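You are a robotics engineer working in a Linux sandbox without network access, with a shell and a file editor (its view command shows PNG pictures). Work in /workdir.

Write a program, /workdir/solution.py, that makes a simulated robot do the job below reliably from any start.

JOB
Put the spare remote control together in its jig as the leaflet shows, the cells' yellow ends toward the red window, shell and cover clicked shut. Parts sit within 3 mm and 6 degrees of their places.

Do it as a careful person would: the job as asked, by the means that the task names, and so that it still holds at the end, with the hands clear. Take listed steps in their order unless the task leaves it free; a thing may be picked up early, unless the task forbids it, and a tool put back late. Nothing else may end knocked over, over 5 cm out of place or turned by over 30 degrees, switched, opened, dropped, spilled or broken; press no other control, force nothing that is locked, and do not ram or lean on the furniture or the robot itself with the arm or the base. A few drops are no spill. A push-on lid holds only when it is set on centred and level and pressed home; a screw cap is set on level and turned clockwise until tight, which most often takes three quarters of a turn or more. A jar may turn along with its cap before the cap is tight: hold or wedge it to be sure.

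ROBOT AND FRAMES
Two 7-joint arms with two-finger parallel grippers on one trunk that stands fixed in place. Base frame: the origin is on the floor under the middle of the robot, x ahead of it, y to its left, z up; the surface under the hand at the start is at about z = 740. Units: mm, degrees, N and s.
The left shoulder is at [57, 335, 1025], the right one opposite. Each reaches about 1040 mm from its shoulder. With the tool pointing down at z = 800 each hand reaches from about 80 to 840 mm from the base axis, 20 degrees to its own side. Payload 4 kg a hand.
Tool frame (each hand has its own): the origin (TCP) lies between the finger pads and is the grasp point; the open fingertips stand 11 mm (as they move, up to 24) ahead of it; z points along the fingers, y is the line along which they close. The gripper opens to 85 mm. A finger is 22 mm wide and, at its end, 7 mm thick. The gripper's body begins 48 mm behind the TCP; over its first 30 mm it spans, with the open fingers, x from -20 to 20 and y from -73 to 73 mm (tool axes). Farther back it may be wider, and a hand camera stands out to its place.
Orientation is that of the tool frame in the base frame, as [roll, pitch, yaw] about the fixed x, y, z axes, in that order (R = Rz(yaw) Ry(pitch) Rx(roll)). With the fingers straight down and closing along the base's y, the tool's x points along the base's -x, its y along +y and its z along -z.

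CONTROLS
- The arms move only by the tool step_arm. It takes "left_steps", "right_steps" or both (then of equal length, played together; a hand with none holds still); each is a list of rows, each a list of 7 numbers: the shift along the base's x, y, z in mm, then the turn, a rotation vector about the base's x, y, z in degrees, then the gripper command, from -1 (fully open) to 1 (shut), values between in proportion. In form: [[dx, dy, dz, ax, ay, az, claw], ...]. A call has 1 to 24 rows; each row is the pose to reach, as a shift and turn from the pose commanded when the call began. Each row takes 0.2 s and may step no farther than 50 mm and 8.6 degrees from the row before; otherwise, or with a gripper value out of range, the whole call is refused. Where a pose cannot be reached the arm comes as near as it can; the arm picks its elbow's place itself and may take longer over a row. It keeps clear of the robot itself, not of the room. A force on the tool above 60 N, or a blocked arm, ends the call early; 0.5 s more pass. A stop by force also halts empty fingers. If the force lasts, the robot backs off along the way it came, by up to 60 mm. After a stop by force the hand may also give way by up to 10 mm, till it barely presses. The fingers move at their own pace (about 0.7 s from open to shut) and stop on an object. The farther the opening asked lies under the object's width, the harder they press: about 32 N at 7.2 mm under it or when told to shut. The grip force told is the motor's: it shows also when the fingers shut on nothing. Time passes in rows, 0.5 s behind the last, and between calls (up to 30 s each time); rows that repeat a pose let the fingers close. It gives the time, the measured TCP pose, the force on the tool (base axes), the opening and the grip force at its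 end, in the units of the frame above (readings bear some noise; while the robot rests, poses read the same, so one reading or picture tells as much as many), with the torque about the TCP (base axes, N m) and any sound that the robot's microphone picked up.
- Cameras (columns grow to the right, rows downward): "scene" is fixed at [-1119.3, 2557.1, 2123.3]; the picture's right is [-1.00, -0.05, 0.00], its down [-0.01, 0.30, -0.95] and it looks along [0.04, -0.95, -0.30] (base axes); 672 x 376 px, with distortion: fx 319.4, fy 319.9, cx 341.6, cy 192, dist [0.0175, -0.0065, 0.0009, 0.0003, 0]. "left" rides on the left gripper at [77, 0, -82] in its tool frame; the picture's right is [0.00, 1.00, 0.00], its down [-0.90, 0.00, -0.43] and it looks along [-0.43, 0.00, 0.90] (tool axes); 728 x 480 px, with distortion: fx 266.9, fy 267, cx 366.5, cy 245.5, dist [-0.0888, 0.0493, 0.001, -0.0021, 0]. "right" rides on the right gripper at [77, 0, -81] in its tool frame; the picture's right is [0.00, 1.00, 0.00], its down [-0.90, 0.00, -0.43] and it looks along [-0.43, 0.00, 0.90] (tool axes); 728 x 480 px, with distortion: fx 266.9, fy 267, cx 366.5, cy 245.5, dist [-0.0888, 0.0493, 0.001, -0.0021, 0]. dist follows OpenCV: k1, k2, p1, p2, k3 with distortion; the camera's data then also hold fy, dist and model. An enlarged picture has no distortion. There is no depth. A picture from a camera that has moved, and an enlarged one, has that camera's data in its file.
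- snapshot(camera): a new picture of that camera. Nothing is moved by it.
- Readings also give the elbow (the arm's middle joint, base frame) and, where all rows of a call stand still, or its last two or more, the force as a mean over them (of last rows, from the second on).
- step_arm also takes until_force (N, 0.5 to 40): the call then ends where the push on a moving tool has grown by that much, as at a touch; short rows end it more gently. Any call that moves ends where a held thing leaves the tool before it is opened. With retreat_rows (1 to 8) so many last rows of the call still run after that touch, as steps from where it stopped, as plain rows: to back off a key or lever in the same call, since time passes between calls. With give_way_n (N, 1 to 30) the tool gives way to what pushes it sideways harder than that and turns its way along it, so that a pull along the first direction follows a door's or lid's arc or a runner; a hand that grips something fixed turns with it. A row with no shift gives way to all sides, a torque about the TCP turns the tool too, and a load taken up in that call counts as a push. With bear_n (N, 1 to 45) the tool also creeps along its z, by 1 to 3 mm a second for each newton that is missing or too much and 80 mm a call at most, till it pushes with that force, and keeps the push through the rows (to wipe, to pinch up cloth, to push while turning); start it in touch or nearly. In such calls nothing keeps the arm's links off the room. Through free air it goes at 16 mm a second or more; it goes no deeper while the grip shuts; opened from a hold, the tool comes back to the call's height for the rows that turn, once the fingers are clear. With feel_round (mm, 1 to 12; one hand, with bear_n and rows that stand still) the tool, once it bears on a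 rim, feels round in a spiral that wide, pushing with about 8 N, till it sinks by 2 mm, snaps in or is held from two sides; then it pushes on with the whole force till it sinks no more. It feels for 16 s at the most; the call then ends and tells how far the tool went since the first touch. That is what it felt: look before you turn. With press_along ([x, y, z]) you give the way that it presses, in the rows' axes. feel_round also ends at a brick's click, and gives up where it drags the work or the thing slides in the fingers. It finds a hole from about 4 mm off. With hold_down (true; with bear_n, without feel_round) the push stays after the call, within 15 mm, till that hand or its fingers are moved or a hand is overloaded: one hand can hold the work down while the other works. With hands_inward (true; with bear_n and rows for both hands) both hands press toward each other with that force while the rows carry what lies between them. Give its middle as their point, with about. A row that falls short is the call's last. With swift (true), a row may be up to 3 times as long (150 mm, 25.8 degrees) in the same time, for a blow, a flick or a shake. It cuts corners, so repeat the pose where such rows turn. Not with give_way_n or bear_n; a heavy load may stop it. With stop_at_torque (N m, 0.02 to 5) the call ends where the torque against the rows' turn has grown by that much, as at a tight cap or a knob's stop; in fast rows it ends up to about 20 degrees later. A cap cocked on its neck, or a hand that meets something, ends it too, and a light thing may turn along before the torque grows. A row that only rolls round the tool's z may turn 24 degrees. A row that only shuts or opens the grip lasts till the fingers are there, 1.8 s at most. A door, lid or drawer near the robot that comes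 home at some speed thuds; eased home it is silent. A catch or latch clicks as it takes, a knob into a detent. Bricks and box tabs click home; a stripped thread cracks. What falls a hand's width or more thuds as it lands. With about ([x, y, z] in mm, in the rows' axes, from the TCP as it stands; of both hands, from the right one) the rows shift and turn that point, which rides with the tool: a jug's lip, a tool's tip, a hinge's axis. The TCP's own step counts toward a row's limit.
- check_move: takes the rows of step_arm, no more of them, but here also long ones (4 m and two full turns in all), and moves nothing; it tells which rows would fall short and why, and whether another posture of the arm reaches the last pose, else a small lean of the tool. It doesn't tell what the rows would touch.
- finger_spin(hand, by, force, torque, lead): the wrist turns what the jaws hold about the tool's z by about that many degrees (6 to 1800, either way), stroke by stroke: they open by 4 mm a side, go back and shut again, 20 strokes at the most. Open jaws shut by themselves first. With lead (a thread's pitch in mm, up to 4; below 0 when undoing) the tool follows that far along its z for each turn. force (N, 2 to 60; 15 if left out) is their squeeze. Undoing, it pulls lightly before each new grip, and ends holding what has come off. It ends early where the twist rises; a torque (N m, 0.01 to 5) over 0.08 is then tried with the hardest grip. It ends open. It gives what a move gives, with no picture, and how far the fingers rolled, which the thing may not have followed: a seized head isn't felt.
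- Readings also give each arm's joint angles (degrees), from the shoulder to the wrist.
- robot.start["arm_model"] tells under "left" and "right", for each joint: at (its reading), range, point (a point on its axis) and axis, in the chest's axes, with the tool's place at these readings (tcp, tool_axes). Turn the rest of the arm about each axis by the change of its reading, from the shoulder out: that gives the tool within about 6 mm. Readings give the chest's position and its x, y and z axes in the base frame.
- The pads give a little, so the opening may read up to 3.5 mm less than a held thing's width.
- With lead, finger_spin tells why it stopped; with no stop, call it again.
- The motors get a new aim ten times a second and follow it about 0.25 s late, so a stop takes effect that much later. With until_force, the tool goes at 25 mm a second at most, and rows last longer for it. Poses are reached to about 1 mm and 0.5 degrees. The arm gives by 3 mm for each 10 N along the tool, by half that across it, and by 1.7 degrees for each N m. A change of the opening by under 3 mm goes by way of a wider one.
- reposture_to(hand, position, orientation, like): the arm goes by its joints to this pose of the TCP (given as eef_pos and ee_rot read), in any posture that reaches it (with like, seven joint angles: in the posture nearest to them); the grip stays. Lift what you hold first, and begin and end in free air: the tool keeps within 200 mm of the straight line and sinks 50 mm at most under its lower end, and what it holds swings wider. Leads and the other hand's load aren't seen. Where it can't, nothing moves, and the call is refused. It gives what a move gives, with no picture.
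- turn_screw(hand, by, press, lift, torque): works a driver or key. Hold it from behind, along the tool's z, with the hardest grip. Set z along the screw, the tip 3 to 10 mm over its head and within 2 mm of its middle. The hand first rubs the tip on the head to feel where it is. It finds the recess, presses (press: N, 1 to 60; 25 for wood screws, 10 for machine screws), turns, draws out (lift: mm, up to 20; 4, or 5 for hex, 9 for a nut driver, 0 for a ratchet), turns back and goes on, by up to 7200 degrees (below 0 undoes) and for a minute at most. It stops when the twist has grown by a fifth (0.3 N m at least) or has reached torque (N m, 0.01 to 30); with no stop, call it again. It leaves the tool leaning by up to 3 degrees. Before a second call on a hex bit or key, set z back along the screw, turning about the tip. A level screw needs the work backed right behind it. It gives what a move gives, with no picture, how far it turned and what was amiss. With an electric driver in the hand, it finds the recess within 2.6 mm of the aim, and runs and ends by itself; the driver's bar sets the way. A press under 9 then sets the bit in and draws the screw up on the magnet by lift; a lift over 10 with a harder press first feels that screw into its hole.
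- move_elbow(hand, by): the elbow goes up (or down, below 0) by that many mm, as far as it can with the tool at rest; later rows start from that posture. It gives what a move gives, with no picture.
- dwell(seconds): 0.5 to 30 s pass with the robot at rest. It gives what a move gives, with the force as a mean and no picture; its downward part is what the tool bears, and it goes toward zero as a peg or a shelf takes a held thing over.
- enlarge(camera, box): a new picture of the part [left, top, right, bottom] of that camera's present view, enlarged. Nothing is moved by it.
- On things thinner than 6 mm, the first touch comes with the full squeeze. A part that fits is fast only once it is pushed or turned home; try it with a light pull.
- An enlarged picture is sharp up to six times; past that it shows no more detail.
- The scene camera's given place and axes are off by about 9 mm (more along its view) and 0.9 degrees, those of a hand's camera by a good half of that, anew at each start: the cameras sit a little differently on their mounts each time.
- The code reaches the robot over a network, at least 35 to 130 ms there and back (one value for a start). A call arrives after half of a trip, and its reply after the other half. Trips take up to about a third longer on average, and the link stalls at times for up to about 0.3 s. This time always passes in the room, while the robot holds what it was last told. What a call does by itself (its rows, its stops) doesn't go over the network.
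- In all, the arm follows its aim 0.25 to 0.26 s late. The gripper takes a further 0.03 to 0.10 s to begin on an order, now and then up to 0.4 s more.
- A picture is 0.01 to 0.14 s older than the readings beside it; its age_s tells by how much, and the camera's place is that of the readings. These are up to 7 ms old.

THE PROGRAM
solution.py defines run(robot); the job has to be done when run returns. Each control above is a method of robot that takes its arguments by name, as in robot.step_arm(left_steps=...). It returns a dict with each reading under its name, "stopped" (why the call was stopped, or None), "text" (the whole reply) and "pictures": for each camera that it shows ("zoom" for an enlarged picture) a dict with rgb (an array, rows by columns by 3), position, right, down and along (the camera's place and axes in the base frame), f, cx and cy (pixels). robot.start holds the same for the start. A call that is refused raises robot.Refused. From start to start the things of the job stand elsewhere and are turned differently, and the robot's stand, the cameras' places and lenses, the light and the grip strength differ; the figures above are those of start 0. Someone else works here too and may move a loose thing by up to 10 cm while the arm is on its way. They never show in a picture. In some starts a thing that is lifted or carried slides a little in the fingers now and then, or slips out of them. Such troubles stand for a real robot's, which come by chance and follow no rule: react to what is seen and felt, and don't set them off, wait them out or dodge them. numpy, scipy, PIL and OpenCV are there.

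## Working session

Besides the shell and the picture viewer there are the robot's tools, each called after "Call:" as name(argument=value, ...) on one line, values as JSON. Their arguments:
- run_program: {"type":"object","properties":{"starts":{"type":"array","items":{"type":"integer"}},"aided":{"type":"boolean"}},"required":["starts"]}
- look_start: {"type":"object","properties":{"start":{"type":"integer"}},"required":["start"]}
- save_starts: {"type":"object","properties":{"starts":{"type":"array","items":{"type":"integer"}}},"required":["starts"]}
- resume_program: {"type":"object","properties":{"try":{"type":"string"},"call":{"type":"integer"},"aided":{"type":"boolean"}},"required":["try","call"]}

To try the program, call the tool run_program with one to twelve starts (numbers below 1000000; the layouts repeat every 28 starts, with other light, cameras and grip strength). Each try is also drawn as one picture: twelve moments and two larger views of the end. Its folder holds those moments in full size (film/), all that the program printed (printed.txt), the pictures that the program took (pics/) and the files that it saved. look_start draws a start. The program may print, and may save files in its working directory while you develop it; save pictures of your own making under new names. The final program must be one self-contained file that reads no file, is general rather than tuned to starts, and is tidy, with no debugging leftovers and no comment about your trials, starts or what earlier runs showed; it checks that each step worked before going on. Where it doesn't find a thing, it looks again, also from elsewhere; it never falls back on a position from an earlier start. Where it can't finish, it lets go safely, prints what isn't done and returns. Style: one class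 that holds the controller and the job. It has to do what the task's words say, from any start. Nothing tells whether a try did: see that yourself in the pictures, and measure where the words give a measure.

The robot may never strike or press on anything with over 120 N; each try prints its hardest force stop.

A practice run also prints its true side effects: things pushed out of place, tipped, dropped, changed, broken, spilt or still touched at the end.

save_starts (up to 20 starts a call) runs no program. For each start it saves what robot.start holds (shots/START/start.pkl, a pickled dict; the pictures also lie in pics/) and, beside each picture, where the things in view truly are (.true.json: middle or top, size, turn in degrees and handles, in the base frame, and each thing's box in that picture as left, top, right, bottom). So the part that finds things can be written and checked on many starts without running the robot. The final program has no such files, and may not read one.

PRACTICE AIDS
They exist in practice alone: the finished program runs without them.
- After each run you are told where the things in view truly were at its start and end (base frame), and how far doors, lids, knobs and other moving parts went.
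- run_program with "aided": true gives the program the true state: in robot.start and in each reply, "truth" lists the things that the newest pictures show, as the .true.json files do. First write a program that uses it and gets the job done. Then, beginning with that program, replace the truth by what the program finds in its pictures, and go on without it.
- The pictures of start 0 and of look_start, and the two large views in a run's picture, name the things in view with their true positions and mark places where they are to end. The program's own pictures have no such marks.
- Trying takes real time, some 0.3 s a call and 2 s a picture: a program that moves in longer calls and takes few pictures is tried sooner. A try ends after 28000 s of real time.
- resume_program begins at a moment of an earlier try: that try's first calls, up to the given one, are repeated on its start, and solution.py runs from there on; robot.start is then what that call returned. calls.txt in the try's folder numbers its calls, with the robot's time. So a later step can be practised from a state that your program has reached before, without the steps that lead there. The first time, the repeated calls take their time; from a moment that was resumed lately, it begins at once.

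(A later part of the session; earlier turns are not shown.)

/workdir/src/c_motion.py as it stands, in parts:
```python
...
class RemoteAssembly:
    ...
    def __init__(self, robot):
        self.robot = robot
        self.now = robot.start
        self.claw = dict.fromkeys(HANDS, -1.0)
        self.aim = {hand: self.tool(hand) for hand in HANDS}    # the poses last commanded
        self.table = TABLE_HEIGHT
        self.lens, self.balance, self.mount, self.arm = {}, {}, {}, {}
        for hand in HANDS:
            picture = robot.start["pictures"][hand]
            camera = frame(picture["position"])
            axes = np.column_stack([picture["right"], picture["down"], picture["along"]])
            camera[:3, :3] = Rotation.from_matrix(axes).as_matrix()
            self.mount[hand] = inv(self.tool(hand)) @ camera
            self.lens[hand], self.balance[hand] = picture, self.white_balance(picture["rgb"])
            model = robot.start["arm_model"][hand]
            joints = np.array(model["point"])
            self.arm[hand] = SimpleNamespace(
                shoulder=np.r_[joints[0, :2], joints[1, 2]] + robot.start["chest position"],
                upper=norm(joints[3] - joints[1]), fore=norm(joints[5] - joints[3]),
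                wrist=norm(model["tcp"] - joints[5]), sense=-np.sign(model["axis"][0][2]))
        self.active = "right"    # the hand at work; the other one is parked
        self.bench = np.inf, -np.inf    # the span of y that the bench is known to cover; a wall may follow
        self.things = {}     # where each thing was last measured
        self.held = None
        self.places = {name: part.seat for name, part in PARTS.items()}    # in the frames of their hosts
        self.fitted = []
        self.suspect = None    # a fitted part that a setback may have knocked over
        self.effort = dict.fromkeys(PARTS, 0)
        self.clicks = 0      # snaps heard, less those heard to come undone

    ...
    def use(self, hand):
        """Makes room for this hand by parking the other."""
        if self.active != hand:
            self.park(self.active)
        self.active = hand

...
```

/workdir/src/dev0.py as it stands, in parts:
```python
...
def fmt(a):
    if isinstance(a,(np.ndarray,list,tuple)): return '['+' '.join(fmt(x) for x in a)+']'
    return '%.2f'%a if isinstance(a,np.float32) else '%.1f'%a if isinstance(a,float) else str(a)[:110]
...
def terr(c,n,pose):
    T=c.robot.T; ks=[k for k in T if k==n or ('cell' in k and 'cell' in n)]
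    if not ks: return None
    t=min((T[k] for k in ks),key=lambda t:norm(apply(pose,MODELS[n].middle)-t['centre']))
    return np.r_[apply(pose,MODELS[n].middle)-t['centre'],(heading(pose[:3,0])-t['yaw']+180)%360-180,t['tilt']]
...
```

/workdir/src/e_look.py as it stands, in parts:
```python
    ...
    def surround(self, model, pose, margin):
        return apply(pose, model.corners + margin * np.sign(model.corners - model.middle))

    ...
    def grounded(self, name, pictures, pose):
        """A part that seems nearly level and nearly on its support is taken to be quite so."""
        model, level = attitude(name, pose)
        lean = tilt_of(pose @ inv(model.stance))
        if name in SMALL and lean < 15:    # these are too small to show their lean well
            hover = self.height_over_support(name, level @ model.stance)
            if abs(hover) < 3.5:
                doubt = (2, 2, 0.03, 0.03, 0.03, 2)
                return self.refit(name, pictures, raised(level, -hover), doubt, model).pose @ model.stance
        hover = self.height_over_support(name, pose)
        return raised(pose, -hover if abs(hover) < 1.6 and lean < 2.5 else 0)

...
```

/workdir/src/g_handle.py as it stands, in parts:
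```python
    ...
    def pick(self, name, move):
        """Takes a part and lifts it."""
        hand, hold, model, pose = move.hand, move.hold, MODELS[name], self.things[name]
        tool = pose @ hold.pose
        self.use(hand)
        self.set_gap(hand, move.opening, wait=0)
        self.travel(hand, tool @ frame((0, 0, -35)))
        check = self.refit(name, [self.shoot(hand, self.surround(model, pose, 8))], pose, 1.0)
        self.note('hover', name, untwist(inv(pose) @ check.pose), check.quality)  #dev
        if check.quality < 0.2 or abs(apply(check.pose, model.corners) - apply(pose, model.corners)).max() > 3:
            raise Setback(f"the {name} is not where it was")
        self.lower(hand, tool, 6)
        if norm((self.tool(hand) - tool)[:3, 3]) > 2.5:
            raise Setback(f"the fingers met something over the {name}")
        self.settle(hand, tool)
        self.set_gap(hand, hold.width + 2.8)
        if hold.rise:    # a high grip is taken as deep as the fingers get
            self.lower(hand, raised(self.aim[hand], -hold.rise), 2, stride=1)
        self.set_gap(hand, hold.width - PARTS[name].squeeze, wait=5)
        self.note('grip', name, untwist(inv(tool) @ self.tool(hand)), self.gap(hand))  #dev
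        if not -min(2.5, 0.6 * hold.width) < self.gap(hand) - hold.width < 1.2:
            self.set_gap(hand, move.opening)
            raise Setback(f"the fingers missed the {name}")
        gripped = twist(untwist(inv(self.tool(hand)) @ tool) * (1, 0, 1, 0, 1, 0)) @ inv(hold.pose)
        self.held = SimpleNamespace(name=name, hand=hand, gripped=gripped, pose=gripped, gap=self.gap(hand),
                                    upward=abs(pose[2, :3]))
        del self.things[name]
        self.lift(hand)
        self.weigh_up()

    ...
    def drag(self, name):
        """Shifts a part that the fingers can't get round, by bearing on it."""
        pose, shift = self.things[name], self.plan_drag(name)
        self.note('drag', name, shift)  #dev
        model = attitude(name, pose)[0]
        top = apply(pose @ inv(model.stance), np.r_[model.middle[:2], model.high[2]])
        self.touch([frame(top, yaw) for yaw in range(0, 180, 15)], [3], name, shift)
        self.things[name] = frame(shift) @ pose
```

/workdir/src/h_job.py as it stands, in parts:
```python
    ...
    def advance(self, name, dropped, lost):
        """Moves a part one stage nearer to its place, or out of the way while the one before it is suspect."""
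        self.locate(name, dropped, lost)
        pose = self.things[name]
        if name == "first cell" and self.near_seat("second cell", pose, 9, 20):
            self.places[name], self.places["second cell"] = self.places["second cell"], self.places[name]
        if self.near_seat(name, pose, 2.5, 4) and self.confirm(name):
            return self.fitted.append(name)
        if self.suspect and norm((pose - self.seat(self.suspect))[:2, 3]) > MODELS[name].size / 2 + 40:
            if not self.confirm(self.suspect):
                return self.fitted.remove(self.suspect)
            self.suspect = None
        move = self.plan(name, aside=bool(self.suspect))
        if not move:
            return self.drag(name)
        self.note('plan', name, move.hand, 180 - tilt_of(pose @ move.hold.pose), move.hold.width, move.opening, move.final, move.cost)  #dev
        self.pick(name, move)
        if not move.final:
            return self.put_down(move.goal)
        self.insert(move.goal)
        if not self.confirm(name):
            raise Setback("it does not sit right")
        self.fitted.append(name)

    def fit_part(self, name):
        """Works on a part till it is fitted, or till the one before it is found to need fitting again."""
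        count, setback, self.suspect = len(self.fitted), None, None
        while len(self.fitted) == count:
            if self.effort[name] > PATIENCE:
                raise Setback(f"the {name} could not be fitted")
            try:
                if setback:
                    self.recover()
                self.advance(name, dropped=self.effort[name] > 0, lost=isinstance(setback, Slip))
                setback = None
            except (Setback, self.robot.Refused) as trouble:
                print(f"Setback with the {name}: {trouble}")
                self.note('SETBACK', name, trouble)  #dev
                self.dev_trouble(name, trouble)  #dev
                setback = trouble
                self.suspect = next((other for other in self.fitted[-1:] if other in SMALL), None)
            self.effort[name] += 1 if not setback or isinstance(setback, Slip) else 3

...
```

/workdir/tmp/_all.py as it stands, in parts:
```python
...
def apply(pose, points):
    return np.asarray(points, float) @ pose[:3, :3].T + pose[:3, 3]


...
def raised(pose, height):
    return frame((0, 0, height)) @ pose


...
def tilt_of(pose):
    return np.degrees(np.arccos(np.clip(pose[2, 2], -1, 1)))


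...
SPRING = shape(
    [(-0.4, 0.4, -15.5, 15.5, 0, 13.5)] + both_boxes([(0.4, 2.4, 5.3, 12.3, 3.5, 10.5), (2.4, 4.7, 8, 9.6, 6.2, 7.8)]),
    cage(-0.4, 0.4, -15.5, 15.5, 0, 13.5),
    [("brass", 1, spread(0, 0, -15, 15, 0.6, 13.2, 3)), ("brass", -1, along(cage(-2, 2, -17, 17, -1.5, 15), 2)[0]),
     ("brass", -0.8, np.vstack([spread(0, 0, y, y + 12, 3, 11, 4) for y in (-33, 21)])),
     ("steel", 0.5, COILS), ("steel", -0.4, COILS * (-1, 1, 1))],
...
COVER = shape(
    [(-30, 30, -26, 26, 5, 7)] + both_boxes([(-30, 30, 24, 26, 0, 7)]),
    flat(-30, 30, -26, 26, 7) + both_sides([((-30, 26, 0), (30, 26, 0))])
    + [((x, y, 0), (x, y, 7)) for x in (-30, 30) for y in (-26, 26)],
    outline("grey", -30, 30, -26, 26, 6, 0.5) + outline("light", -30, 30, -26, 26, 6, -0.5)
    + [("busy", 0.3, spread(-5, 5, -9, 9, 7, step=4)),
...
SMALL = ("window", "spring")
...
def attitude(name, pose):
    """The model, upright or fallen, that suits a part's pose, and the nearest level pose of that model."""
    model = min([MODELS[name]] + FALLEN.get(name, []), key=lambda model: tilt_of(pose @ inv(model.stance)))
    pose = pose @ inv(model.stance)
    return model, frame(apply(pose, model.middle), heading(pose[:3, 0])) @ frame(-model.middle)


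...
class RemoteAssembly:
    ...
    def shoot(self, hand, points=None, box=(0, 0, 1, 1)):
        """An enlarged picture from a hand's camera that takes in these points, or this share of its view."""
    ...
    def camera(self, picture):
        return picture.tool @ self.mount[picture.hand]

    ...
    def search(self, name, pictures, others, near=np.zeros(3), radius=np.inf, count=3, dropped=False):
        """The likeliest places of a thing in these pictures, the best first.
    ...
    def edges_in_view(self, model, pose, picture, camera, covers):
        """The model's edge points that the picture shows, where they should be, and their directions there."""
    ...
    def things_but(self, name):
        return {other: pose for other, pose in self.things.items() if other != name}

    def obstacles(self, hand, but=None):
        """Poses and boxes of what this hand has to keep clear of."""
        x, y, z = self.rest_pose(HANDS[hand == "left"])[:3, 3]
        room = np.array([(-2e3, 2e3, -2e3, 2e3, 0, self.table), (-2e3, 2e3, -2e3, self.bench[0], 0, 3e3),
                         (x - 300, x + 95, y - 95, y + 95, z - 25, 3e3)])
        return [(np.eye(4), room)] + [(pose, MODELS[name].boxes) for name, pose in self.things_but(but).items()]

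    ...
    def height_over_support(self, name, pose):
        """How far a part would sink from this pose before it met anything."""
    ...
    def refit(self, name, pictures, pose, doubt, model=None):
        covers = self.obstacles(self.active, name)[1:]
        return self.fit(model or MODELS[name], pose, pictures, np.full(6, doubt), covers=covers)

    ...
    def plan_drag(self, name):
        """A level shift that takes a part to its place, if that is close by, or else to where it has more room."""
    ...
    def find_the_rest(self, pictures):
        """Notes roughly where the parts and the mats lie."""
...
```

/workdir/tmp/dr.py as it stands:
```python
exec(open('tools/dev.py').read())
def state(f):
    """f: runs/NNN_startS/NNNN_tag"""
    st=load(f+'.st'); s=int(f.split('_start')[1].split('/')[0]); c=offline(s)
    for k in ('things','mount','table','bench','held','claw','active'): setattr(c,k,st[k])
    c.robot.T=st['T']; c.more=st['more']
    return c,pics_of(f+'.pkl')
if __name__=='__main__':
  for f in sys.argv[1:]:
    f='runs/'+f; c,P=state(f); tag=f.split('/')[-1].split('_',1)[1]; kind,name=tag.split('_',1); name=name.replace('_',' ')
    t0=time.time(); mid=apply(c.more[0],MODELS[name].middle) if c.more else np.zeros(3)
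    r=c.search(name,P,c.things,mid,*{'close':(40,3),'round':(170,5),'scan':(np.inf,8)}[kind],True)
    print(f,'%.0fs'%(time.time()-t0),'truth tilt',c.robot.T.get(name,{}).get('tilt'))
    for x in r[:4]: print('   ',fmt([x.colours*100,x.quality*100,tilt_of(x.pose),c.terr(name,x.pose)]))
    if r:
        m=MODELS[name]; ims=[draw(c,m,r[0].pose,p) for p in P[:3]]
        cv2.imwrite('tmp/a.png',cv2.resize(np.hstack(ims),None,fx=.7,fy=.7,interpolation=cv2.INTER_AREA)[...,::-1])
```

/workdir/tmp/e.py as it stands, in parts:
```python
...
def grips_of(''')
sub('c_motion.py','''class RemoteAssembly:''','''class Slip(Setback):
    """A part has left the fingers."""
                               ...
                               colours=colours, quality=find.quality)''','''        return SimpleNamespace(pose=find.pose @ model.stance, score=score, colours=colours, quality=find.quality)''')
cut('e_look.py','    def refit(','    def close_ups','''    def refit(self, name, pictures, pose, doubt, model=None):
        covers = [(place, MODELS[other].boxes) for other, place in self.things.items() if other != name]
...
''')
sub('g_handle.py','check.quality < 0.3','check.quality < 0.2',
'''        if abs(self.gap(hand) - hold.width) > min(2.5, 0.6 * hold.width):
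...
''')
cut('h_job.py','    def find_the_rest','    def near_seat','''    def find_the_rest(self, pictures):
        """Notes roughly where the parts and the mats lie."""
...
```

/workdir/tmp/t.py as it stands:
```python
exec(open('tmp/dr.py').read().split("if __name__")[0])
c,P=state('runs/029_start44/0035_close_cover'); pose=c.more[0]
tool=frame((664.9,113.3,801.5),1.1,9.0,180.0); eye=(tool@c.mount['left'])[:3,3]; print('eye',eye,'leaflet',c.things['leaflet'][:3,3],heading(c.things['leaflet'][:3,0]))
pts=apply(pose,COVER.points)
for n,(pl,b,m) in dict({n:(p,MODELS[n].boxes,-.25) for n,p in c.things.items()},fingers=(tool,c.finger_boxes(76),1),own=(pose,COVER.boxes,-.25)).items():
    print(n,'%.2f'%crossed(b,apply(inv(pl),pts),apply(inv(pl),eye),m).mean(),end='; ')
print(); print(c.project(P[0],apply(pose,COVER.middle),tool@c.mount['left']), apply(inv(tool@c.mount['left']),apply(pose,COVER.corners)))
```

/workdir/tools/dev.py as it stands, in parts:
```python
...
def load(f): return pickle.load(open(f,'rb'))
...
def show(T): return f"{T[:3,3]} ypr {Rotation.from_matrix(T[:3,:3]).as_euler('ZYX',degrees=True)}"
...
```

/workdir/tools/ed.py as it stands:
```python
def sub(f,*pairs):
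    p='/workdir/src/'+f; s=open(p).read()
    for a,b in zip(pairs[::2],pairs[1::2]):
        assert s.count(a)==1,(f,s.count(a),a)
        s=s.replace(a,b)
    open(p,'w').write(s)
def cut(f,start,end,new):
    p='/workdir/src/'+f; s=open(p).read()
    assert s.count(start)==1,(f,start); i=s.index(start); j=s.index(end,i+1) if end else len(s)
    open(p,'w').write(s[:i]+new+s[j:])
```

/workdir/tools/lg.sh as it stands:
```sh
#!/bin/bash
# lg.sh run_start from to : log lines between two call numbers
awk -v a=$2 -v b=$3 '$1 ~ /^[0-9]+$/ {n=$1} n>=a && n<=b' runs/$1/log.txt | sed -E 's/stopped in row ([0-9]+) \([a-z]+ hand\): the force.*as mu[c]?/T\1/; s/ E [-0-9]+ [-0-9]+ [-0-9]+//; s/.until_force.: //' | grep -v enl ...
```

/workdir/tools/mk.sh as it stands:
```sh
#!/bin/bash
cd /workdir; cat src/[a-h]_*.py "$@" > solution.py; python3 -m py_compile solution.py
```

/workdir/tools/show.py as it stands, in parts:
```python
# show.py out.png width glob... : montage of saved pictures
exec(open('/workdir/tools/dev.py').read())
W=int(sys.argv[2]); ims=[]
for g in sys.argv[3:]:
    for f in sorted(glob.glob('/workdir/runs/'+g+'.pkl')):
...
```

```bash
cd /workdir; cat >> tmp/t.py <<'EOF'
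f=c.search('cover',P,c.things,apply(pose,COVER.middle),40,3,True)[0]; pose=f.pose; print(show(pose))
p=SimpleNamespace(hand='left',tool=tool,gap=76,image=np.float32(np.random.rand(480,728,3)*100),maps={},f=600,centre=np.array([364,240.]))
print(len(c.edges_in_view(COVER,pose,p,c.camera(p),c.obstacles('left','cover')[1:])[0]),len(COVER.points))
print(c.refit('cover',[p],pose,1.0).quality)
EOF
python3 tmp/t.py | tail -3; sed -n '875,879p' runs/029_start44/calls.txt; grep -c . runs/029_start44/calls.txt; ls runs/029_start44/pics | wc -l;  ls runs/029_start44/pics | grep png | sort -n | head -12 | tr '\n' ' '
```

```text
[654.58 113.1  753.33] ypr [-89.09  -0.06 166.14]
76 144
0.90667224
875 2036.6 s reposture_to
876 2037.7 s step_arm
877 2037.8 s enlarge
878 2038.8 s step_arm
879 2040.1 s step_arm
1303
116
904_zoom.png 907_zoom.png 910_zoom.png 912_zoom.png 915_zoom.png 918_zoom.png 920_zoom.png 924_zoom.png 927_zoom.png 929_zoom.png 932_zoom.png 935_zoom.png 
```

```bash
cd /workdir; python3 - <<'EOF'
import pickle
for t in ('0035','0057'): print(pickle.load(open(f'/workdir/runs/029_start44/{t}_close_cover.st','rb'))['T']['cover']['centre'])
EOF
cat > tmp/e1.py <<'EOF'
exec(open('/workdir/tools/ed.py').read())
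sub('h_job.py','''                self.suspect = next((other for other in self.fitted[-1:] if other in SMALL), None)
''','''                if self.fitted and (self.held or self.fitted[-1] in SMALL):
                    self.suspect = self.fitted[-1]
''')
sub('c_motion.py','# a fitted part that a setback may have knocked over','# a fitted part that may have been upset, or may be in the way of the next')
EOF
python3 tmp/e1.py; cat > tmp/t.py <<'EOF'
exec(open('tmp/dr.py').read().split("if __name__")[0])
c,P=state('runs/028_start44/0390_close_spring')
c.things.pop('spring',None); mid=apply(c.more[0],SPRING.middle)
for dr in (False,True):
  for x in c.search('spring',P,c.things,mid,25,3,dr)[:3]: print(dr,fmt([x.score*100,x.colours*100,x.quality*100,tilt_of(x.pose),c.terr('spring',x.pose)]))
x=c.search('spring',P,c.things,mid,25,3,False)[0]; m,level=attitude('spring',x.pose); h=c.height_over_support('spring',level)
g=c.refit('spring',P,raised(level,-h),(2,2,.03,.03,.03,2)); print(h,g.quality,c.terr('spring',g.pose))
EOF
python3 tmp/t.py
```

```text
[654.0, 113.0, 750.0]
[679.0, 35.0, 744.0]
False [66.4 99.4 36.10 2.3 [0.5 -0.4 4.5 -0.8 0.0]]
False [64.8 95.3 37.11 2.3 [0.7 -0.4 4.1 -1.4 0.0]]
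True [64.0 98.7 36.53 4.1 [0.7 -0.5 2.6 -0.6 0.0]]
True [63.3 97.3 37.55 3.6 [0.8 0.2 3.0 0.4 0.0]]
True [31.4 54.2 23.73 134.3 [0.0 -0.6 -1.5 1.5 0.0]]
4.794047152639109 0.30672628 [ 0.2  -0.34 -0.25 -1.4   0.  ]
```

```bash
cd /workdir; cat > tmp/e1.py <<'EOF'
exec(open('/workdir/tools/ed.py').read())
sub('e_look.py','if abs(hover) < 3.5:','if -3.5 < hover < 7:')
sub('h_job.py','''        if not move:
            return self.drag(name)
''','''        if not move or self.misses >= 2:
            return self.drag(name)
''')
sub('g_handle.py','''        tool = pose @ hold.pose
        self.use(hand)
''','''        tool = pose @ hold.pose
        self.misses += 1
        self.use(hand)
''','''        del self.things[name]
''','''        self.misses = 0
        del self.things[name]
''','''        pose, shift = self.things[name], self.plan_drag(name)
''','''        pose, shift, self.misses = self.things[name], self.plan_drag(name), 0
''','''        check = self.refit(name, [self.shoot(hand, self.surround(model, pose, 8))], pose, 1.0)
''','''        picture = self.shoot(hand, self.surround(model, pose, 8))
        self.keep('hover_' + name, [picture], pose)  #dev
        check = self.refit(name, [picture], pose, 1.0)
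''')
sub('c_motion.py','''        self.effort =''','''        self.misses = 0        # failed grips in a row
        self.effort =''')
EOF
python3 tmp/e1.py; sed -i 's/^DROP=.*/DROP=0/' src/dev5.py; tools/mk.sh src/dev0.py src/dev5.py
```

```text
(no output)
```

Call:
run_program(starts=[47,48,49,50,51,52,53,54,55,63,67,70], aided=true)

```text
start 47: the program ran to its end; ended at 1907 s after 744 calls; force stops 0; side effects: none; picture: runs/030_start47/film.png
truly, at the start (base frame, mm): front shell middle [619.0, 366.0, 757.0], turned -98.0 degrees; rubber keypad middle [696.0, 339.0, 757.0], turned -98.0 degrees; green circuit board middle [763.0, 365.0, 759.0], turned 80.0 degrees; red window middle [645.0, -265.0, 755.0], turned -90.0 degrees; spring contact middle [673.0, -383.0, 747.0], turned -16.0 degrees; back shell middle [752.0, -177.0, 759.0], turned -23.0 degrees; battery cell middle [575.0, -331.0, 749.0], turned -161.0 degrees; battery cell middle [546.0, -200.0, 747.0], turned -142.0 degrees; battery cover middle [818.0, -3.0, 744.0], turned 95.0 degrees; battery mat middle [720.0, -230.0, 753.0], turned -90.0 degrees; keypad mat middle [699.0, 355.0, 746.0], turned -98.0 degrees; remote jig middle [680.0, 50.0, 755.0], turned -90.0 degrees
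truly, at the end (base frame, mm): front shell middle [680.0, 50.0, 760.0], turned -90.0 degrees; rubber keypad middle [680.0, 34.0, 757.0], turned -91.0 degrees; green circuit board middle [680.0, 54.0, 767.0], turned -90.0 degrees; red window middle [679.0, -35.0, 769.0], turned -90.0 degrees; spring contact middle [681.0, 134.0, 772.0], turned -90.0 degrees; back shell middle [680.0, 50.0, 773.0], turned -90.0 degrees; battery cell middle [671.0, 106.0, 773.0], turned -90.0 degrees; battery cell middle [689.0, 106.0, 773.0], turned -90.0 degrees; battery cover middle [680.0, 109.0, 779.0], turned 90.0 degrees; keypad mat middle [699.0, 355.0, 746.0], turned -98.0 degrees
Setback with the keypad: stopped in row 3 (left hand): the held thing left the tool; the commanded pose is now the measured one
Setback with the window: it slipped from the fingers
Setback with the spring: it slipped from the fingers
Setback with the spring: it slipped from the fingers
Setback with the second cell: it slipped from the fingers
The remote control is assembled.
t 1907.3 clicks 4 injected []

start 48: the program ran to its end; ended at 1201 s after 509 calls; force stops 0; side effects: none; picture: runs/030_start48/film.png
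truly, at the start (base frame, mm): front shell middle [625.0, 218.0, 757.0], turned -86.0 degrees; rubber keypad middle [706.0, 207.0, 757.0], turned -86.0 degrees; green circuit board middle [840.0, 310.0, 751.0], turned 179.0 degrees; red window middle [645.0, -365.0, 755.0], turned -90.0 degrees; spring contact middle [498.0, -289.0, 747.0], turned 37.0 degrees; back shell middle [805.0, -38.0, 750.0], turned -91.0 degrees; battery cell middle [623.0, -430.0, 752.0], turned -31.0 degrees; battery cell middle [632.0, -193.0, 747.0], turned -176.0 degrees; battery cover middle [721.0, -231.0, 751.0], turned 138.0 degrees; keypad mat middle [705.0, 223.0, 746.0], turned -86.0 degrees; battery mat middle [720.0, -330.0, 753.0], turned -90.0 degrees; remote jig middle [680.0, -50.0, 755.0], turned -90.0 degrees
truly, at the end (base frame, mm): front shell middle [680.0, -50.0, 760.0], turned -90.0 degrees; rubber keypad middle [681.0, -66.0, 757.0], turned -90.0 degrees; green circuit board middle [681.0, -46.0, 767.0], turned -90.0 degrees; red window middle [680.0, -134.0, 769.0], turned -90.0 degrees; spring contact middle [680.0, 35.0, 772.0], turned -90.0 degrees; back shell middle [680.0, -50.0, 773.0], turned -90.0 degrees; battery cell middle [689.0, 7.0, 773.0], turned -90.0 degrees; battery cell middle [672.0, 7.0, 773.0], turned -91.0 degrees; battery cover middle [681.0, 10.0, 779.0], turned 90.0 degrees; battery mat middle [720.0, -330.0, 753.0], turned -90.0 degrees
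Setback with the second cell: it slipped from the fingers
The remote control is assembled.
t 1201.2 clicks 4 injected []

start 49: the program ran to its end; ended at 1454 s after 605 calls; force stops 0; side effects: none; picture: runs/030_start49/film.png
truly, at the start (base frame, mm): front shell middle [665.0, 347.0, 757.0], turned -94.0 degrees; rubber keypad middle [744.0, 326.0, 757.0], turned -94.0 degrees; green circuit board middle [824.0, 416.0, 757.0], turned -105.0 degrees; red window middle [695.0, -265.0, 755.0], turned -90.0 degrees; spring contact middle [648.0, -304.0, 752.0], turned 37.0 degrees; back shell middle [781.0, -205.0, 757.0], turned 4.0 degrees; battery cell middle [527.0, -214.0, 747.0], turned -35.0 degrees; battery cell middle [787.0, -376.0, 747.0], turned -172.0 degrees; battery cover middle [688.0, -370.0, 747.0], turned 73.0 degrees; remote jig middle [730.0, 50.0, 755.0], turned -90.0 degrees; battery mat middle [770.0, -230.0, 753.0], turned -90.0 degrees; keypad mat middle [745.0, 341.0, 746.0], turned -94.0 degrees
truly, at the end (base frame, mm): front shell middle [730.0, 50.0, 760.0], turned -90.0 degrees; rubber keypad middle [731.0, 34.0, 757.0], turned -90.0 degrees; green circuit board middle [730.0, 54.0, 767.0], turned -90.0 degrees; red window middle [730.0, -35.0, 769.0], turned -90.0 degrees; spring contact middle [729.0, 134.0, 772.0], turned -90.0 degrees; back shell middle [730.0, 50.0, 773.0], turned -90.0 degrees; battery cell middle [721.0, 106.0, 773.0], turned -90.0 degrees; battery cell middle [739.0, 106.0, 773.0], turned -90.0 degrees; battery cover middle [730.0, 109.0, 779.0], turned 90.0 degrees; keypad mat middle [745.0, 341.0, 746.0], turned -94.0 degrees
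The remote control is assembled.
t 1454.0 clicks 4 injected []

start 50: the program ran to its end; ended at 1127 s after 450 calls; force stops 0; side effects: none; picture: runs/030_start50/film.png
truly, at the start (base frame, mm): front shell middle [586.0, 291.0, 757.0], turned -78.0 degrees; rubber keypad middle [668.0, 292.0, 757.0], turned -78.0 degrees; green circuit board middle [786.0, 401.0, 751.0], turned 115.0 degrees; red window middle [595.0, -315.0, 755.0], turned -90.0 degrees; spring contact middle [435.0, -358.0, 747.0], turned -38.0 degrees; back shell middle [740.0, -227.0, 758.0], turned -85.0 degrees; battery cell middle [677.0, -394.0, 752.0], turned 117.0 degrees; battery cell middle [582.0, -269.0, 752.0], turned 168.0 degrees; battery cover middle [918.0, -392.0, 744.0], turned -64.0 degrees; battery mat middle [670.0, -280.0, 753.0], turned -90.0 degrees; remote jig middle [630.0, 0.0, 755.0], turned -90.0 degrees; keypad mat middle [665.0, 307.0, 746.0], turned -78.0 degrees
truly, at the end (base frame, mm): front shell middle [631.0, -1.0, 760.0], turned -90.0 degrees; rubber keypad middle [631.0, -17.0, 757.0], turned -90.0 degrees; green circuit board middle [631.0, 3.0, 767.0], turned -90.0 degrees; red window middle [631.0, -85.0, 769.0], turned -90.0 degrees; spring contact middle [631.0, 84.0, 772.0], turned -89.0 degrees; back shell middle [631.0, -1.0, 773.0], turned -90.0 degrees; battery cell middle [639.0, 56.0, 773.0], turned -90.0 degrees; battery cell middle [622.0, 56.0, 773.0], turned -90.0 degrees; battery cover middle [631.0, 59.0, 779.0], turned -90.0 degrees; keypad mat middle [665.0, 307.0, 746.0], turned -78.0 degrees; battery mat middle [670.0, -280.0, 753.0], turned -90.0 degrees
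The remote control is assembled.
t 1126.6 clicks 4 injected []

start 51: the simulator could not run this start; take another

start 52: the program ran to its end; ended at 1175 s after 515 calls; force stops 0; side effects: none; picture: runs/030_start52/film.png
truly, at the start (base frame, mm): front shell middle [520.0, 314.0, 757.0], turned -89.0 degrees; rubber keypad middle [600.0, 300.0, 757.0], turned -89.0 degrees; green circuit board middle [659.0, 405.0, 752.0], turned -3.0 degrees; red window middle [525.0, -279.0, 755.0], turned -89.0 degrees; spring contact middle [645.0, -103.0, 747.0], turned -89.0 degrees; back shell middle [645.0, -213.0, 758.0], turned -175.0 degrees; battery cell middle [687.0, -48.0, 747.0], turned 143.0 degrees; battery cell middle [646.0, -404.0, 747.0], turned 140.0 degrees; battery cover middle [458.0, -207.0, 747.0], turned -177.0 degrees; keypad mat middle [600.0, 316.0, 746.0], turned -89.0 degrees; remote jig middle [580.0, 50.0, 755.0], turned -90.0 degrees; battery mat middle [600.0, -243.0, 753.0], turned -89.0 degrees
truly, at the end (base frame, mm): front shell middle [580.0, 50.0, 760.0], turned -90.0 degrees; rubber keypad middle [580.0, 35.0, 757.0], turned -90.0 degrees; green circuit board middle [581.0, 55.0, 767.0], turned -90.0 degrees; red window middle [581.0, -34.0, 769.0], turned -90.0 degrees; spring contact middle [581.0, 134.0, 772.0], turned -89.0 degrees; back shell middle [580.0, 50.0, 773.0], turned -90.0 degrees; battery cell middle [571.0, 106.0, 773.0], turned -90.0 degrees; battery cell middle [589.0, 106.0, 773.0], turned -90.0 degrees; battery cover middle [580.0, 110.0, 779.0], turned -90.0 degrees; keypad mat middle [600.0, 316.0, 746.0], turned -89.0 degrees; battery mat middle [600.0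, -243.0, 753.0], turned -89.0 degrees
Setback with the board: it slipped from the fingers
Setback with the board: it does not sit right
The remote control is assembled.
t 1174.8 clicks 4 injected []

start 53: the simulator could not run this start; take another

start 54: the program did not end by itself; ended at 146 s after 46 calls; force stops 0; side effects: none; picture: runs/030_start54/film.png
truly, at the start (base frame, mm): front shell middle [590.0, 430.0, 757.0], turned -90.0 degrees; rubber keypad middle [670.0, 414.0, 757.0], turned -90.0 degrees; green circuit board middle [501.0, 460.0, 747.0], turned -92.0 degrees; red window middle [595.0, -165.0, 755.0], turned -90.0 degrees; spring contact middle [512.0, 37.0, 747.0], turned 86.0 degrees; back shell middle [661.0, -273.0, 754.0], turned 128.0 degrees; battery cell middle [809.0, -24.0, 750.0], turned -42.0 degrees; battery cell middle [534.0, 145.0, 747.0], turned 119.0 degrees; battery cover middle [454.0, -237.0, 744.0], turned 6.0 degrees; keypad mat middle [670.0, 430.0, 746.0], turned -90.0 degrees; remote jig middle [630.0, 150.0, 755.0], turned -90.0 degrees; battery mat middle [670.0, -130.0, 753.0], turned -90.0 degrees
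truly, at the end (base frame, mm): front shell middle [590.0, 430.0, 757.0], turned -90.0 degrees; rubber keypad middle [670.0, 414.0, 757.0], turned -90.0 degrees; green circuit board middle [501.0, 460.0, 747.0], turned -92.0 degrees; red window middle [595.0, -165.0, 755.0], turned -90.0 degrees; spring contact middle [512.0, 37.0, 747.0], turned 86.0 degrees; back shell middle [661.0, -273.0, 754.0], turned 128.0 degrees; battery cell middle [809.0, -24.0, 750.0], turned -42.0 degrees; battery cell middle [534.0, 145.0, 747.0], turned 119.0 degrees; battery cover middle [454.0, -237.0, 744.0], turned 6.0 degrees; remote jig middle [630.0, 150.0, 755.0], turned -90.0 degrees; remote leaflet middle [923.0, 152.0, 873.0], turned -89.0 degrees; keypad mat middle [670.0, 430.0, 746.0], turned -90.0 degrees; battery mat middle [670.0, -130.0, 753.0], turned -90.0 degrees; portable tube middle [605.0, 150.0, 552.0], turned -90.0 degrees; tube mat middle [605.0, 150.0, 434.0], turned -90.0 degrees

start 55: the simulator could not run this start; take another

start 63: the simulator could not run this start; take another

start 67: the program ran to its end; ended at 1130 s after 468 calls; force stops 0; side effects: none; picture: runs/030_start67/film.png
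truly, at the start (base frame, mm): front shell middle [631.0, 351.0, 757.0], turned -84.0 degrees; rubber keypad middle [712.0, 345.0, 757.0], turned -84.0 degrees; green circuit board middle [790.0, 369.0, 760.0], turned -84.0 degrees; red window middle [632.0, -270.0, 755.0], turned -87.0 degrees; spring contact middle [584.0, -21.0, 747.0], turned -108.0 degrees; back shell middle [751.0, -200.0, 758.0], turned -169.0 degrees; battery cell middle [590.0, -49.0, 747.0], turned 22.0 degrees; battery cell middle [812.0, -24.0, 747.0], turned 101.0 degrees; battery cover middle [601.0, -379.0, 746.0], turned -143.0 degrees; battery mat middle [706.0, -231.0, 753.0], turned -87.0 degrees; keypad mat middle [711.0, 360.0, 746.0], turned -84.0 degrees; remote jig middle [680.0, 50.0, 755.0], turned -90.0 degrees
truly, at the end (base frame, mm): front shell middle [680.0, 49.0, 760.0], turned -90.0 degrees; rubber keypad middle [681.0, 34.0, 757.0], turned -90.0 degrees; green circuit board middle [681.0, 54.0, 767.0], turned -90.0 degrees; red window middle [680.0, -35.0, 769.0], turned -90.0 degrees; spring contact middle [681.0, 134.0, 772.0], turned -91.0 degrees; back shell middle [680.0, 49.0, 773.0], turned -90.0 degrees; battery cell middle [672.0, 106.0, 773.0], turned -90.0 degrees; battery cover middle [681.0, 109.0, 779.0], turned 90.0 degrees; keypad mat middle [711.0, 360.0, 746.0], turned -84.0 degrees
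The remote control is assembled.
t 1130.3 clicks 4 injected []

start 70: the program ran to its end; ended at 1058 s after 456 calls; force stops 0; side effects: none; picture: runs/030_start70/film.png
truly, at the start (base frame, mm): front shell middle [560.0, 302.0, 757.0], turned -107.0 degrees; rubber keypad middle [632.0, 263.0, 757.0], turned -107.0 degrees; green circuit board middle [781.0, 301.0, 756.0], turned 167.0 degrees; red window middle [596.0, -371.0, 755.0], turned -89.0 degrees; spring contact middle [762.0, -96.0, 747.0], turned 146.0 degrees; back shell middle [612.0, -600.0, 750.0], turned 173.0 degrees; battery cell middle [775.0, -345.0, 752.0], turned -85.0 degrees; battery cell middle [468.0, -272.0, 747.0], turned -112.0 degrees; battery cover middle [770.0, -202.0, 746.0], turned -36.0 degrees; keypad mat middle [637.0, 278.0, 746.0], turned -107.0 degrees; remote jig middle [630.0, -50.0, 755.0], turned -90.0 degrees; battery mat middle [670.0, -334.0, 753.0], turned -89.0 degrees
truly, at the end (base frame, mm): front shell middle [630.0, -50.0, 760.0], turned -90.0 degrees; rubber keypad middle [630.0, -65.0, 757.0], turned -90.0 degrees; green circuit board middle [630.0, -45.0, 767.0], turned -90.0 degrees; red window middle [631.0, -135.0, 769.0], turned -90.0 degrees; spring contact middle [630.0, 35.0, 772.0], turned -90.0 degrees; back shell middle [630.0, -50.0, 773.0], turned -90.0 degrees; battery cell middle [621.0, 7.0, 773.0], turned -89.0 degrees; battery cell middle [639.0, 7.0, 773.0], turned -90.0 degrees; battery cover middle [630.0, 10.0, 779.0], turned 90.0 degrees; keypad mat middle [637.0, 278.0, 746.0], turned -107.0 degrees; battery mat middle [670.0, -334.0, 753.0], turned -89.0 degrees
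Setback with the window: the fingers met something over the window
The remote control is assembled.
t 1058.1 clicks 4 injected []
```

```bash
cd /workdir; cat runs/030_start54/printed.txt | tail -5; tail -4 runs/030_start54/log.txt | cut -c1-160; tail -2 runs/030_start54/calls.txt; ls runs/030_start54 | tr '\n' ' '; echo; grep "set .*cell\|press .*cell\|set cover" runs/030_start67/notes.txt; df -h /workdir | tail -1; du -sh runs; free -g | head -2; grep -v " miss " runs/030_start52/notes.txt | sed -n '/SETBACK board/,/seen window/p' | cut -c1-150; grep -B3 -A6 "SETBACK" runs/030_start70/notes.txt | cut -c1-150
```

```text
42 enlarge
43 t107 repo l 0 P 632.0 147.6 835.3 R -179.8 0.0 -117.6 g 85.2 F 0 -1 0 J 17 50 -1 68 1 61 100 E 369 242 1295  
44 t113 step l 1 P 631.5 151.2 835.1 R -179.7 0.0 -117.5 g 85.2 F -0 0 0 J 17 50 -1 69 1 61 100 E 371 241 1299  
45 enlarge
45 112.9 s enlarge
46 145.7 s reposture_to
0019_survey.pkl 0019_survey.st calls.txt film film.png log.txt pics printed.txt solution.py 
353 press first cell [8] -0.6 2
358 set first cell [0.7 0.6 0.0 -0.0 1.6 -0.6] 0.69 truth [-0.2 1.2 -0.3 -0.1 11.0]
391 press second cell [8] -0.6 3
396 set second cell [1.0 0.0 -0.0 -0.0 0.2 0.4] 0.72 truth [-17.8 1.3 -0.3 -0.1 11.0]
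465 set cover [0.8 0.7 -0.0 1.6 -0.4 0.5] 0.82 truth [-1.0 0.8 0.5 179.9 0.0]
/dev/vda        252G  4.0G   78G   5% /
2.5G	runs
               total        used        free      shared  buff/cache   available
Mem:               3           0           3           0           0           3
143 SETBACK board it slipped from the fingers
165 seen board [91.2 91.08 0.1 [-0.3 0.4 0.3 -0.0 0.0]]
165 located board [-0.3 0.4 -0.2 -0.0 0.0]
165 plan board left 0.1 11.6 27.6 True 0.0
168 hover board [-0.3 0.0 0.5 0.2 -0.1 0.1] 0.91
172 grip board [-0.3 -0.3 -0.6 0.2 -0.0 -0.0] 11.9
174 held board [-0.1 -0.4 0.1 -0.0 -0.1 0.0] 0.94 [-0.1 -0.4 0.2 -0.0 -0.1 -0.0] 0.95 11.9
176 held board [0.0 -0.4 0.1 -0.0 -0.2 -0.1] 0.80 [0.0 -0.4 1.0 -0.0 0.4 0.1] 0.84 11.9
180 down board [0 0] 0.0 [-1.9 0.9 2.3 -0.0 0.3 0.3]
184 down board [1 0] 0.0 [3.0 0.0 2.1 0.1 -0.7 -0.3]
189 press board [8] 1.7 0
189 SETBACK board it does not sit right
198 seen board [78.9 72.46 1.4 [-0.2 -0.0 0.8 -0.5 1.0]]
198 located board [-0.2 -0.0 1.4 -0.5 1.0]
198 plan board left 1.4 11.6 27.6 True 0.0
201 hover board [-0.1 -0.3 -0.2 -0.1 0.3 -0.1] 0.88
205 grip board [-0.3 0.5 -0.6 -0.1 0.0 0.0] 12.0
207 held board [0.1 -0.6 -0.1 -0.0 0.3 0.3] 0.88 [0.2 -0.6 -0.1 -0.1 -1.6 0.2] 0.84 12.0
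209 held board [0.1 -0.5 0.0 -0.0 0.5 0.1] 0.81 [0.1 -0.6 -0.4 -0.1 0.2 0.1] 0.78 12.0
212 down board [0 0] 0.0 [0.4 0.0 1.8 -0.0 0.2 -0.2]
217 press board [8] 0.1 0
222 set board [-0.1 0.7 0.0 0.1 -0.2 -0.3] 0.77 truth [-1.0 0.4 -0.0 -0.1 0.0]
234 seen window [78.2 61.36 3.6 [0.4 -0.1 -1.3 179.7 0.0]]
196 located window [0.2 0.2 0.5 179.9 0.0]
196 plan window right 0.0 4.8 20.8 True 0.0
199 hover window [-0.2 -0.3 -0.1 0.2 -0.2 -0.0] 0.87
200 SETBACK window the fingers met something over the window
211 seen window [93.4 86.94 0.1 [0.0 0.2 -0.4 0.0 0.0]]
211 located window [0.0 0.2 0.5 0.1 0.0]
211 plan window right 0.0 4.8 20.8 True 0.0
214 hover window [0.3 0.4 -0.1 -0.2 0.1 -0.3] 0.79
216 miss [0.0 0.8 -0.3] 86.0
217 miss [0.8 -0.6 -0.3] 86.2
```

```bash
cd /workdir; tools/lg.sh 030_start70 197 203; tools/lg.sh 030_start70 213 220;  tools/lg.sh 030_start52 176 186; python3 tools/show.py tmp/a.png 500 '030_start67/0396_set*' '030_start67/0465_set*' '030_start70/0199_hover*'; cat > tmp/mem.py <<'EOF'
exec(open('tmp/dr.py').read().split("if __name__")[0])
import resource
def m(t): print(t,resource.getrusage(resource.RUSAGE_SELF).ru_maxrss//1024,'MB','%.0fs'%(time.time()-t0),flush=True)
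t0=time.time(); c,P=state('runs/030_start54/0019_survey'); m('load')
c.search('jig',P,{}); m('jig')
c.search("leaflet",P,{'jig':c.things['jig']},c.things['jig'][:3,3],300); m('leaflet')
c.find_the_rest(P); m('rest')
c.search('cover',P,c.things_but('cover'),count=8,dropped=True); m('dropped')
EOF
export OMP_NUM_THREADS=1; python3 tmp/mem.py
```

```text
197 t509 repo r 0 P 601.2 -373.5 833.9 R 179.7 -0.1 0.8 g 85.2 F 0 1 0 J -5 44 -1 83 1 54 4  
198 t511 step r 1 P 595.6 -371.4 815.1 R 180.0 0.1 0.9 g 21.2 F 0 -0 0 J -5 45 -1 85 1 50 5  
## hover window [-0.2 -0.3 -0.1 0.2 -0.2 -0.0] 0.87
200 t514 step r 9 P 595.5 -371.1 778.0 R 180.0 0.1 0.9 g 21.2 F -1 -1 -0 J -5 48 -1 86 1 46 5 {6} 
## SETBACK window the fingers met something over the window
201 t515 step r 2 P 595.6 -371.1 778.4 R 180.0 0.0 0.9 g 21.2 F 1 0 -1 J -5 48 -1 86 1 46 5  
202 t517 step r 4 P 595.2 -370.9 813.9 R 180.0 0.0 0.9 g 21.2 F -0 -0 0 J -5 45 -1 85 1 50 5  
203 t522 repo r 0 P 595.1 -370.7 813.8 R 179.8 0.1 95.9 g 21.2 F -0 -0 0 J -4 44 0 86 -0 50 100  
213 t549 step r 1 P 596.0 -370.6 815.1 R -179.9 0.2 1.2 g 20.9 F 0 0 -0 J -5 45 -1 85 1 51 5  
## hover window [0.3 0.4 -0.1 -0.2 0.1 -0.3] 0.79
215 t552 step r 9 P 596.5 -370.7 779.1 R -179.9 0.2 1.3 g 20.9 F -1 -1 0 J -5 48 -1 86 1 46 5 {6} 
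216 t554 step r 3 P 596.0 -371.6 780.8 R -179.9 0.2 1.3 g 20.9 F 0 0 0 J -5 48 -1 86 1 46 5  
## miss [0.0 0.8 -0.3] 86.0
217 t555 step r 3 P 595.2 -370.2 780.8 R -179.9 0.2 1.3 g 20.9 F 0 -0 -0 J -5 48 -1 86 1 46 5  
## miss [0.8 -0.6 -0.3] 86.2
218 t557 step r 3 P 596.5 -371.5 781.0 R -179.9 0.2 1.3 g 20.9 F -0 0 -0 J -5 48 -1 86 1 46 5  
## miss [-0.5 0.7 -0.5] 85.8
219 t558 step r 3 P 596.3 -371.5 781.8 R -179.9 0.2 1.3 g 6.8 F -0 0 0 J -5 48 -1 86 1 47 5  
220 t560 step r 5 P 596.3 -371.5 781.8 R -179.9 0.2 1.3 g 4.9 F -0 -0 -1 J -5 48 -1 86 1 47 5  
## grip window [0.3 0.7 -1.3 0.1 -0.2 -0.2] 4.9
## held board [0.0 -0.4 0.1 -0.0 -0.2 -0.1] 0.80 [0.0 -0.4 1.0 -0.0 0.4 0.1] 0.84 11.9
177 t460 step l 3 P 579.4 53.4 794.0 R -179.9 -0.2 90.2 g 11.9 F -0 -0 0 J 27 52 -2 73 2 55 -120  
178 t461 step l 3 P 579.5 53.4 795.0 R -179.9 -0.1 90.2 g 11.9 F -0 -0 -0 J 27 52 -2 73 2 55 -120  
## miss [0.8 0.6 0.3] 72.8
179 t462 step l 3 P 580.4 54.2 795.6 R -179.9 -0.1 90.2 g 11.9 F -0 1 -0 J 27 52 -2 73 2 56 -120  
## miss [-0.1 -0.2 -0.3] 72.7
180 t464 step l 6 P 581.2 55.7 791.6 R -180.0 -0.5 90.3 g 11.9 F -0 -0 1 J 27 52 -2 73 2 55 -120 {4} T6h
## down board [0 0] 0.0 [-1.9 0.9 2.3 -0.0 0.3 0.3]
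181 t465 step l 1 P 581.0 55.7 794.9 R 180.0 -0.3 90.3 g 11.9 F 0 0 -1 J 27 52 -2 73 2 55 -120  
182 t466 step l 1 P 580.5 52.4 795.4 R 179.9 0.2 89.8 g 11.9 F 1 1 -1 J 27 52 -2 73 2 55 -119  
183 t468 step l 3 P 580.5 52.5 795.2 R 179.9 0.2 89.8 g 11.9 F -0 -0 -0 J 27 52 -2 73 2 55 -119  
## miss [-0.2 0.5 0.1] 72.9
184 t470 step l 6 P 580.3 51.3 791.4 R 179.9 0.5 89.7 g 11.9 F 0 1 1 J 26 52 -3 73 2 54 -119 {4} T6h
## down board [1 0] 0.0 [3.0 0.0 2.1 0.1 -0.7 -0.3]
185 t472 step l 4 P 579.4 52.5 791.2 R 179.9 0.1 89.7 g 18.2 F -0 -0 0 J 27 52 -2 73 2 54 -119  
186 t473 step l 4 P 579.0 51.8 825.8 R 179.9 0.1 89.7 g 18.2 F -0 0 0 J 27 50 -2 72 2 58 -119  
load 137 MB 0s
jig 316 MB 5s
leaflet 352 MB 18s
rest 424 MB 83s
dropped 425 MB 112s
```

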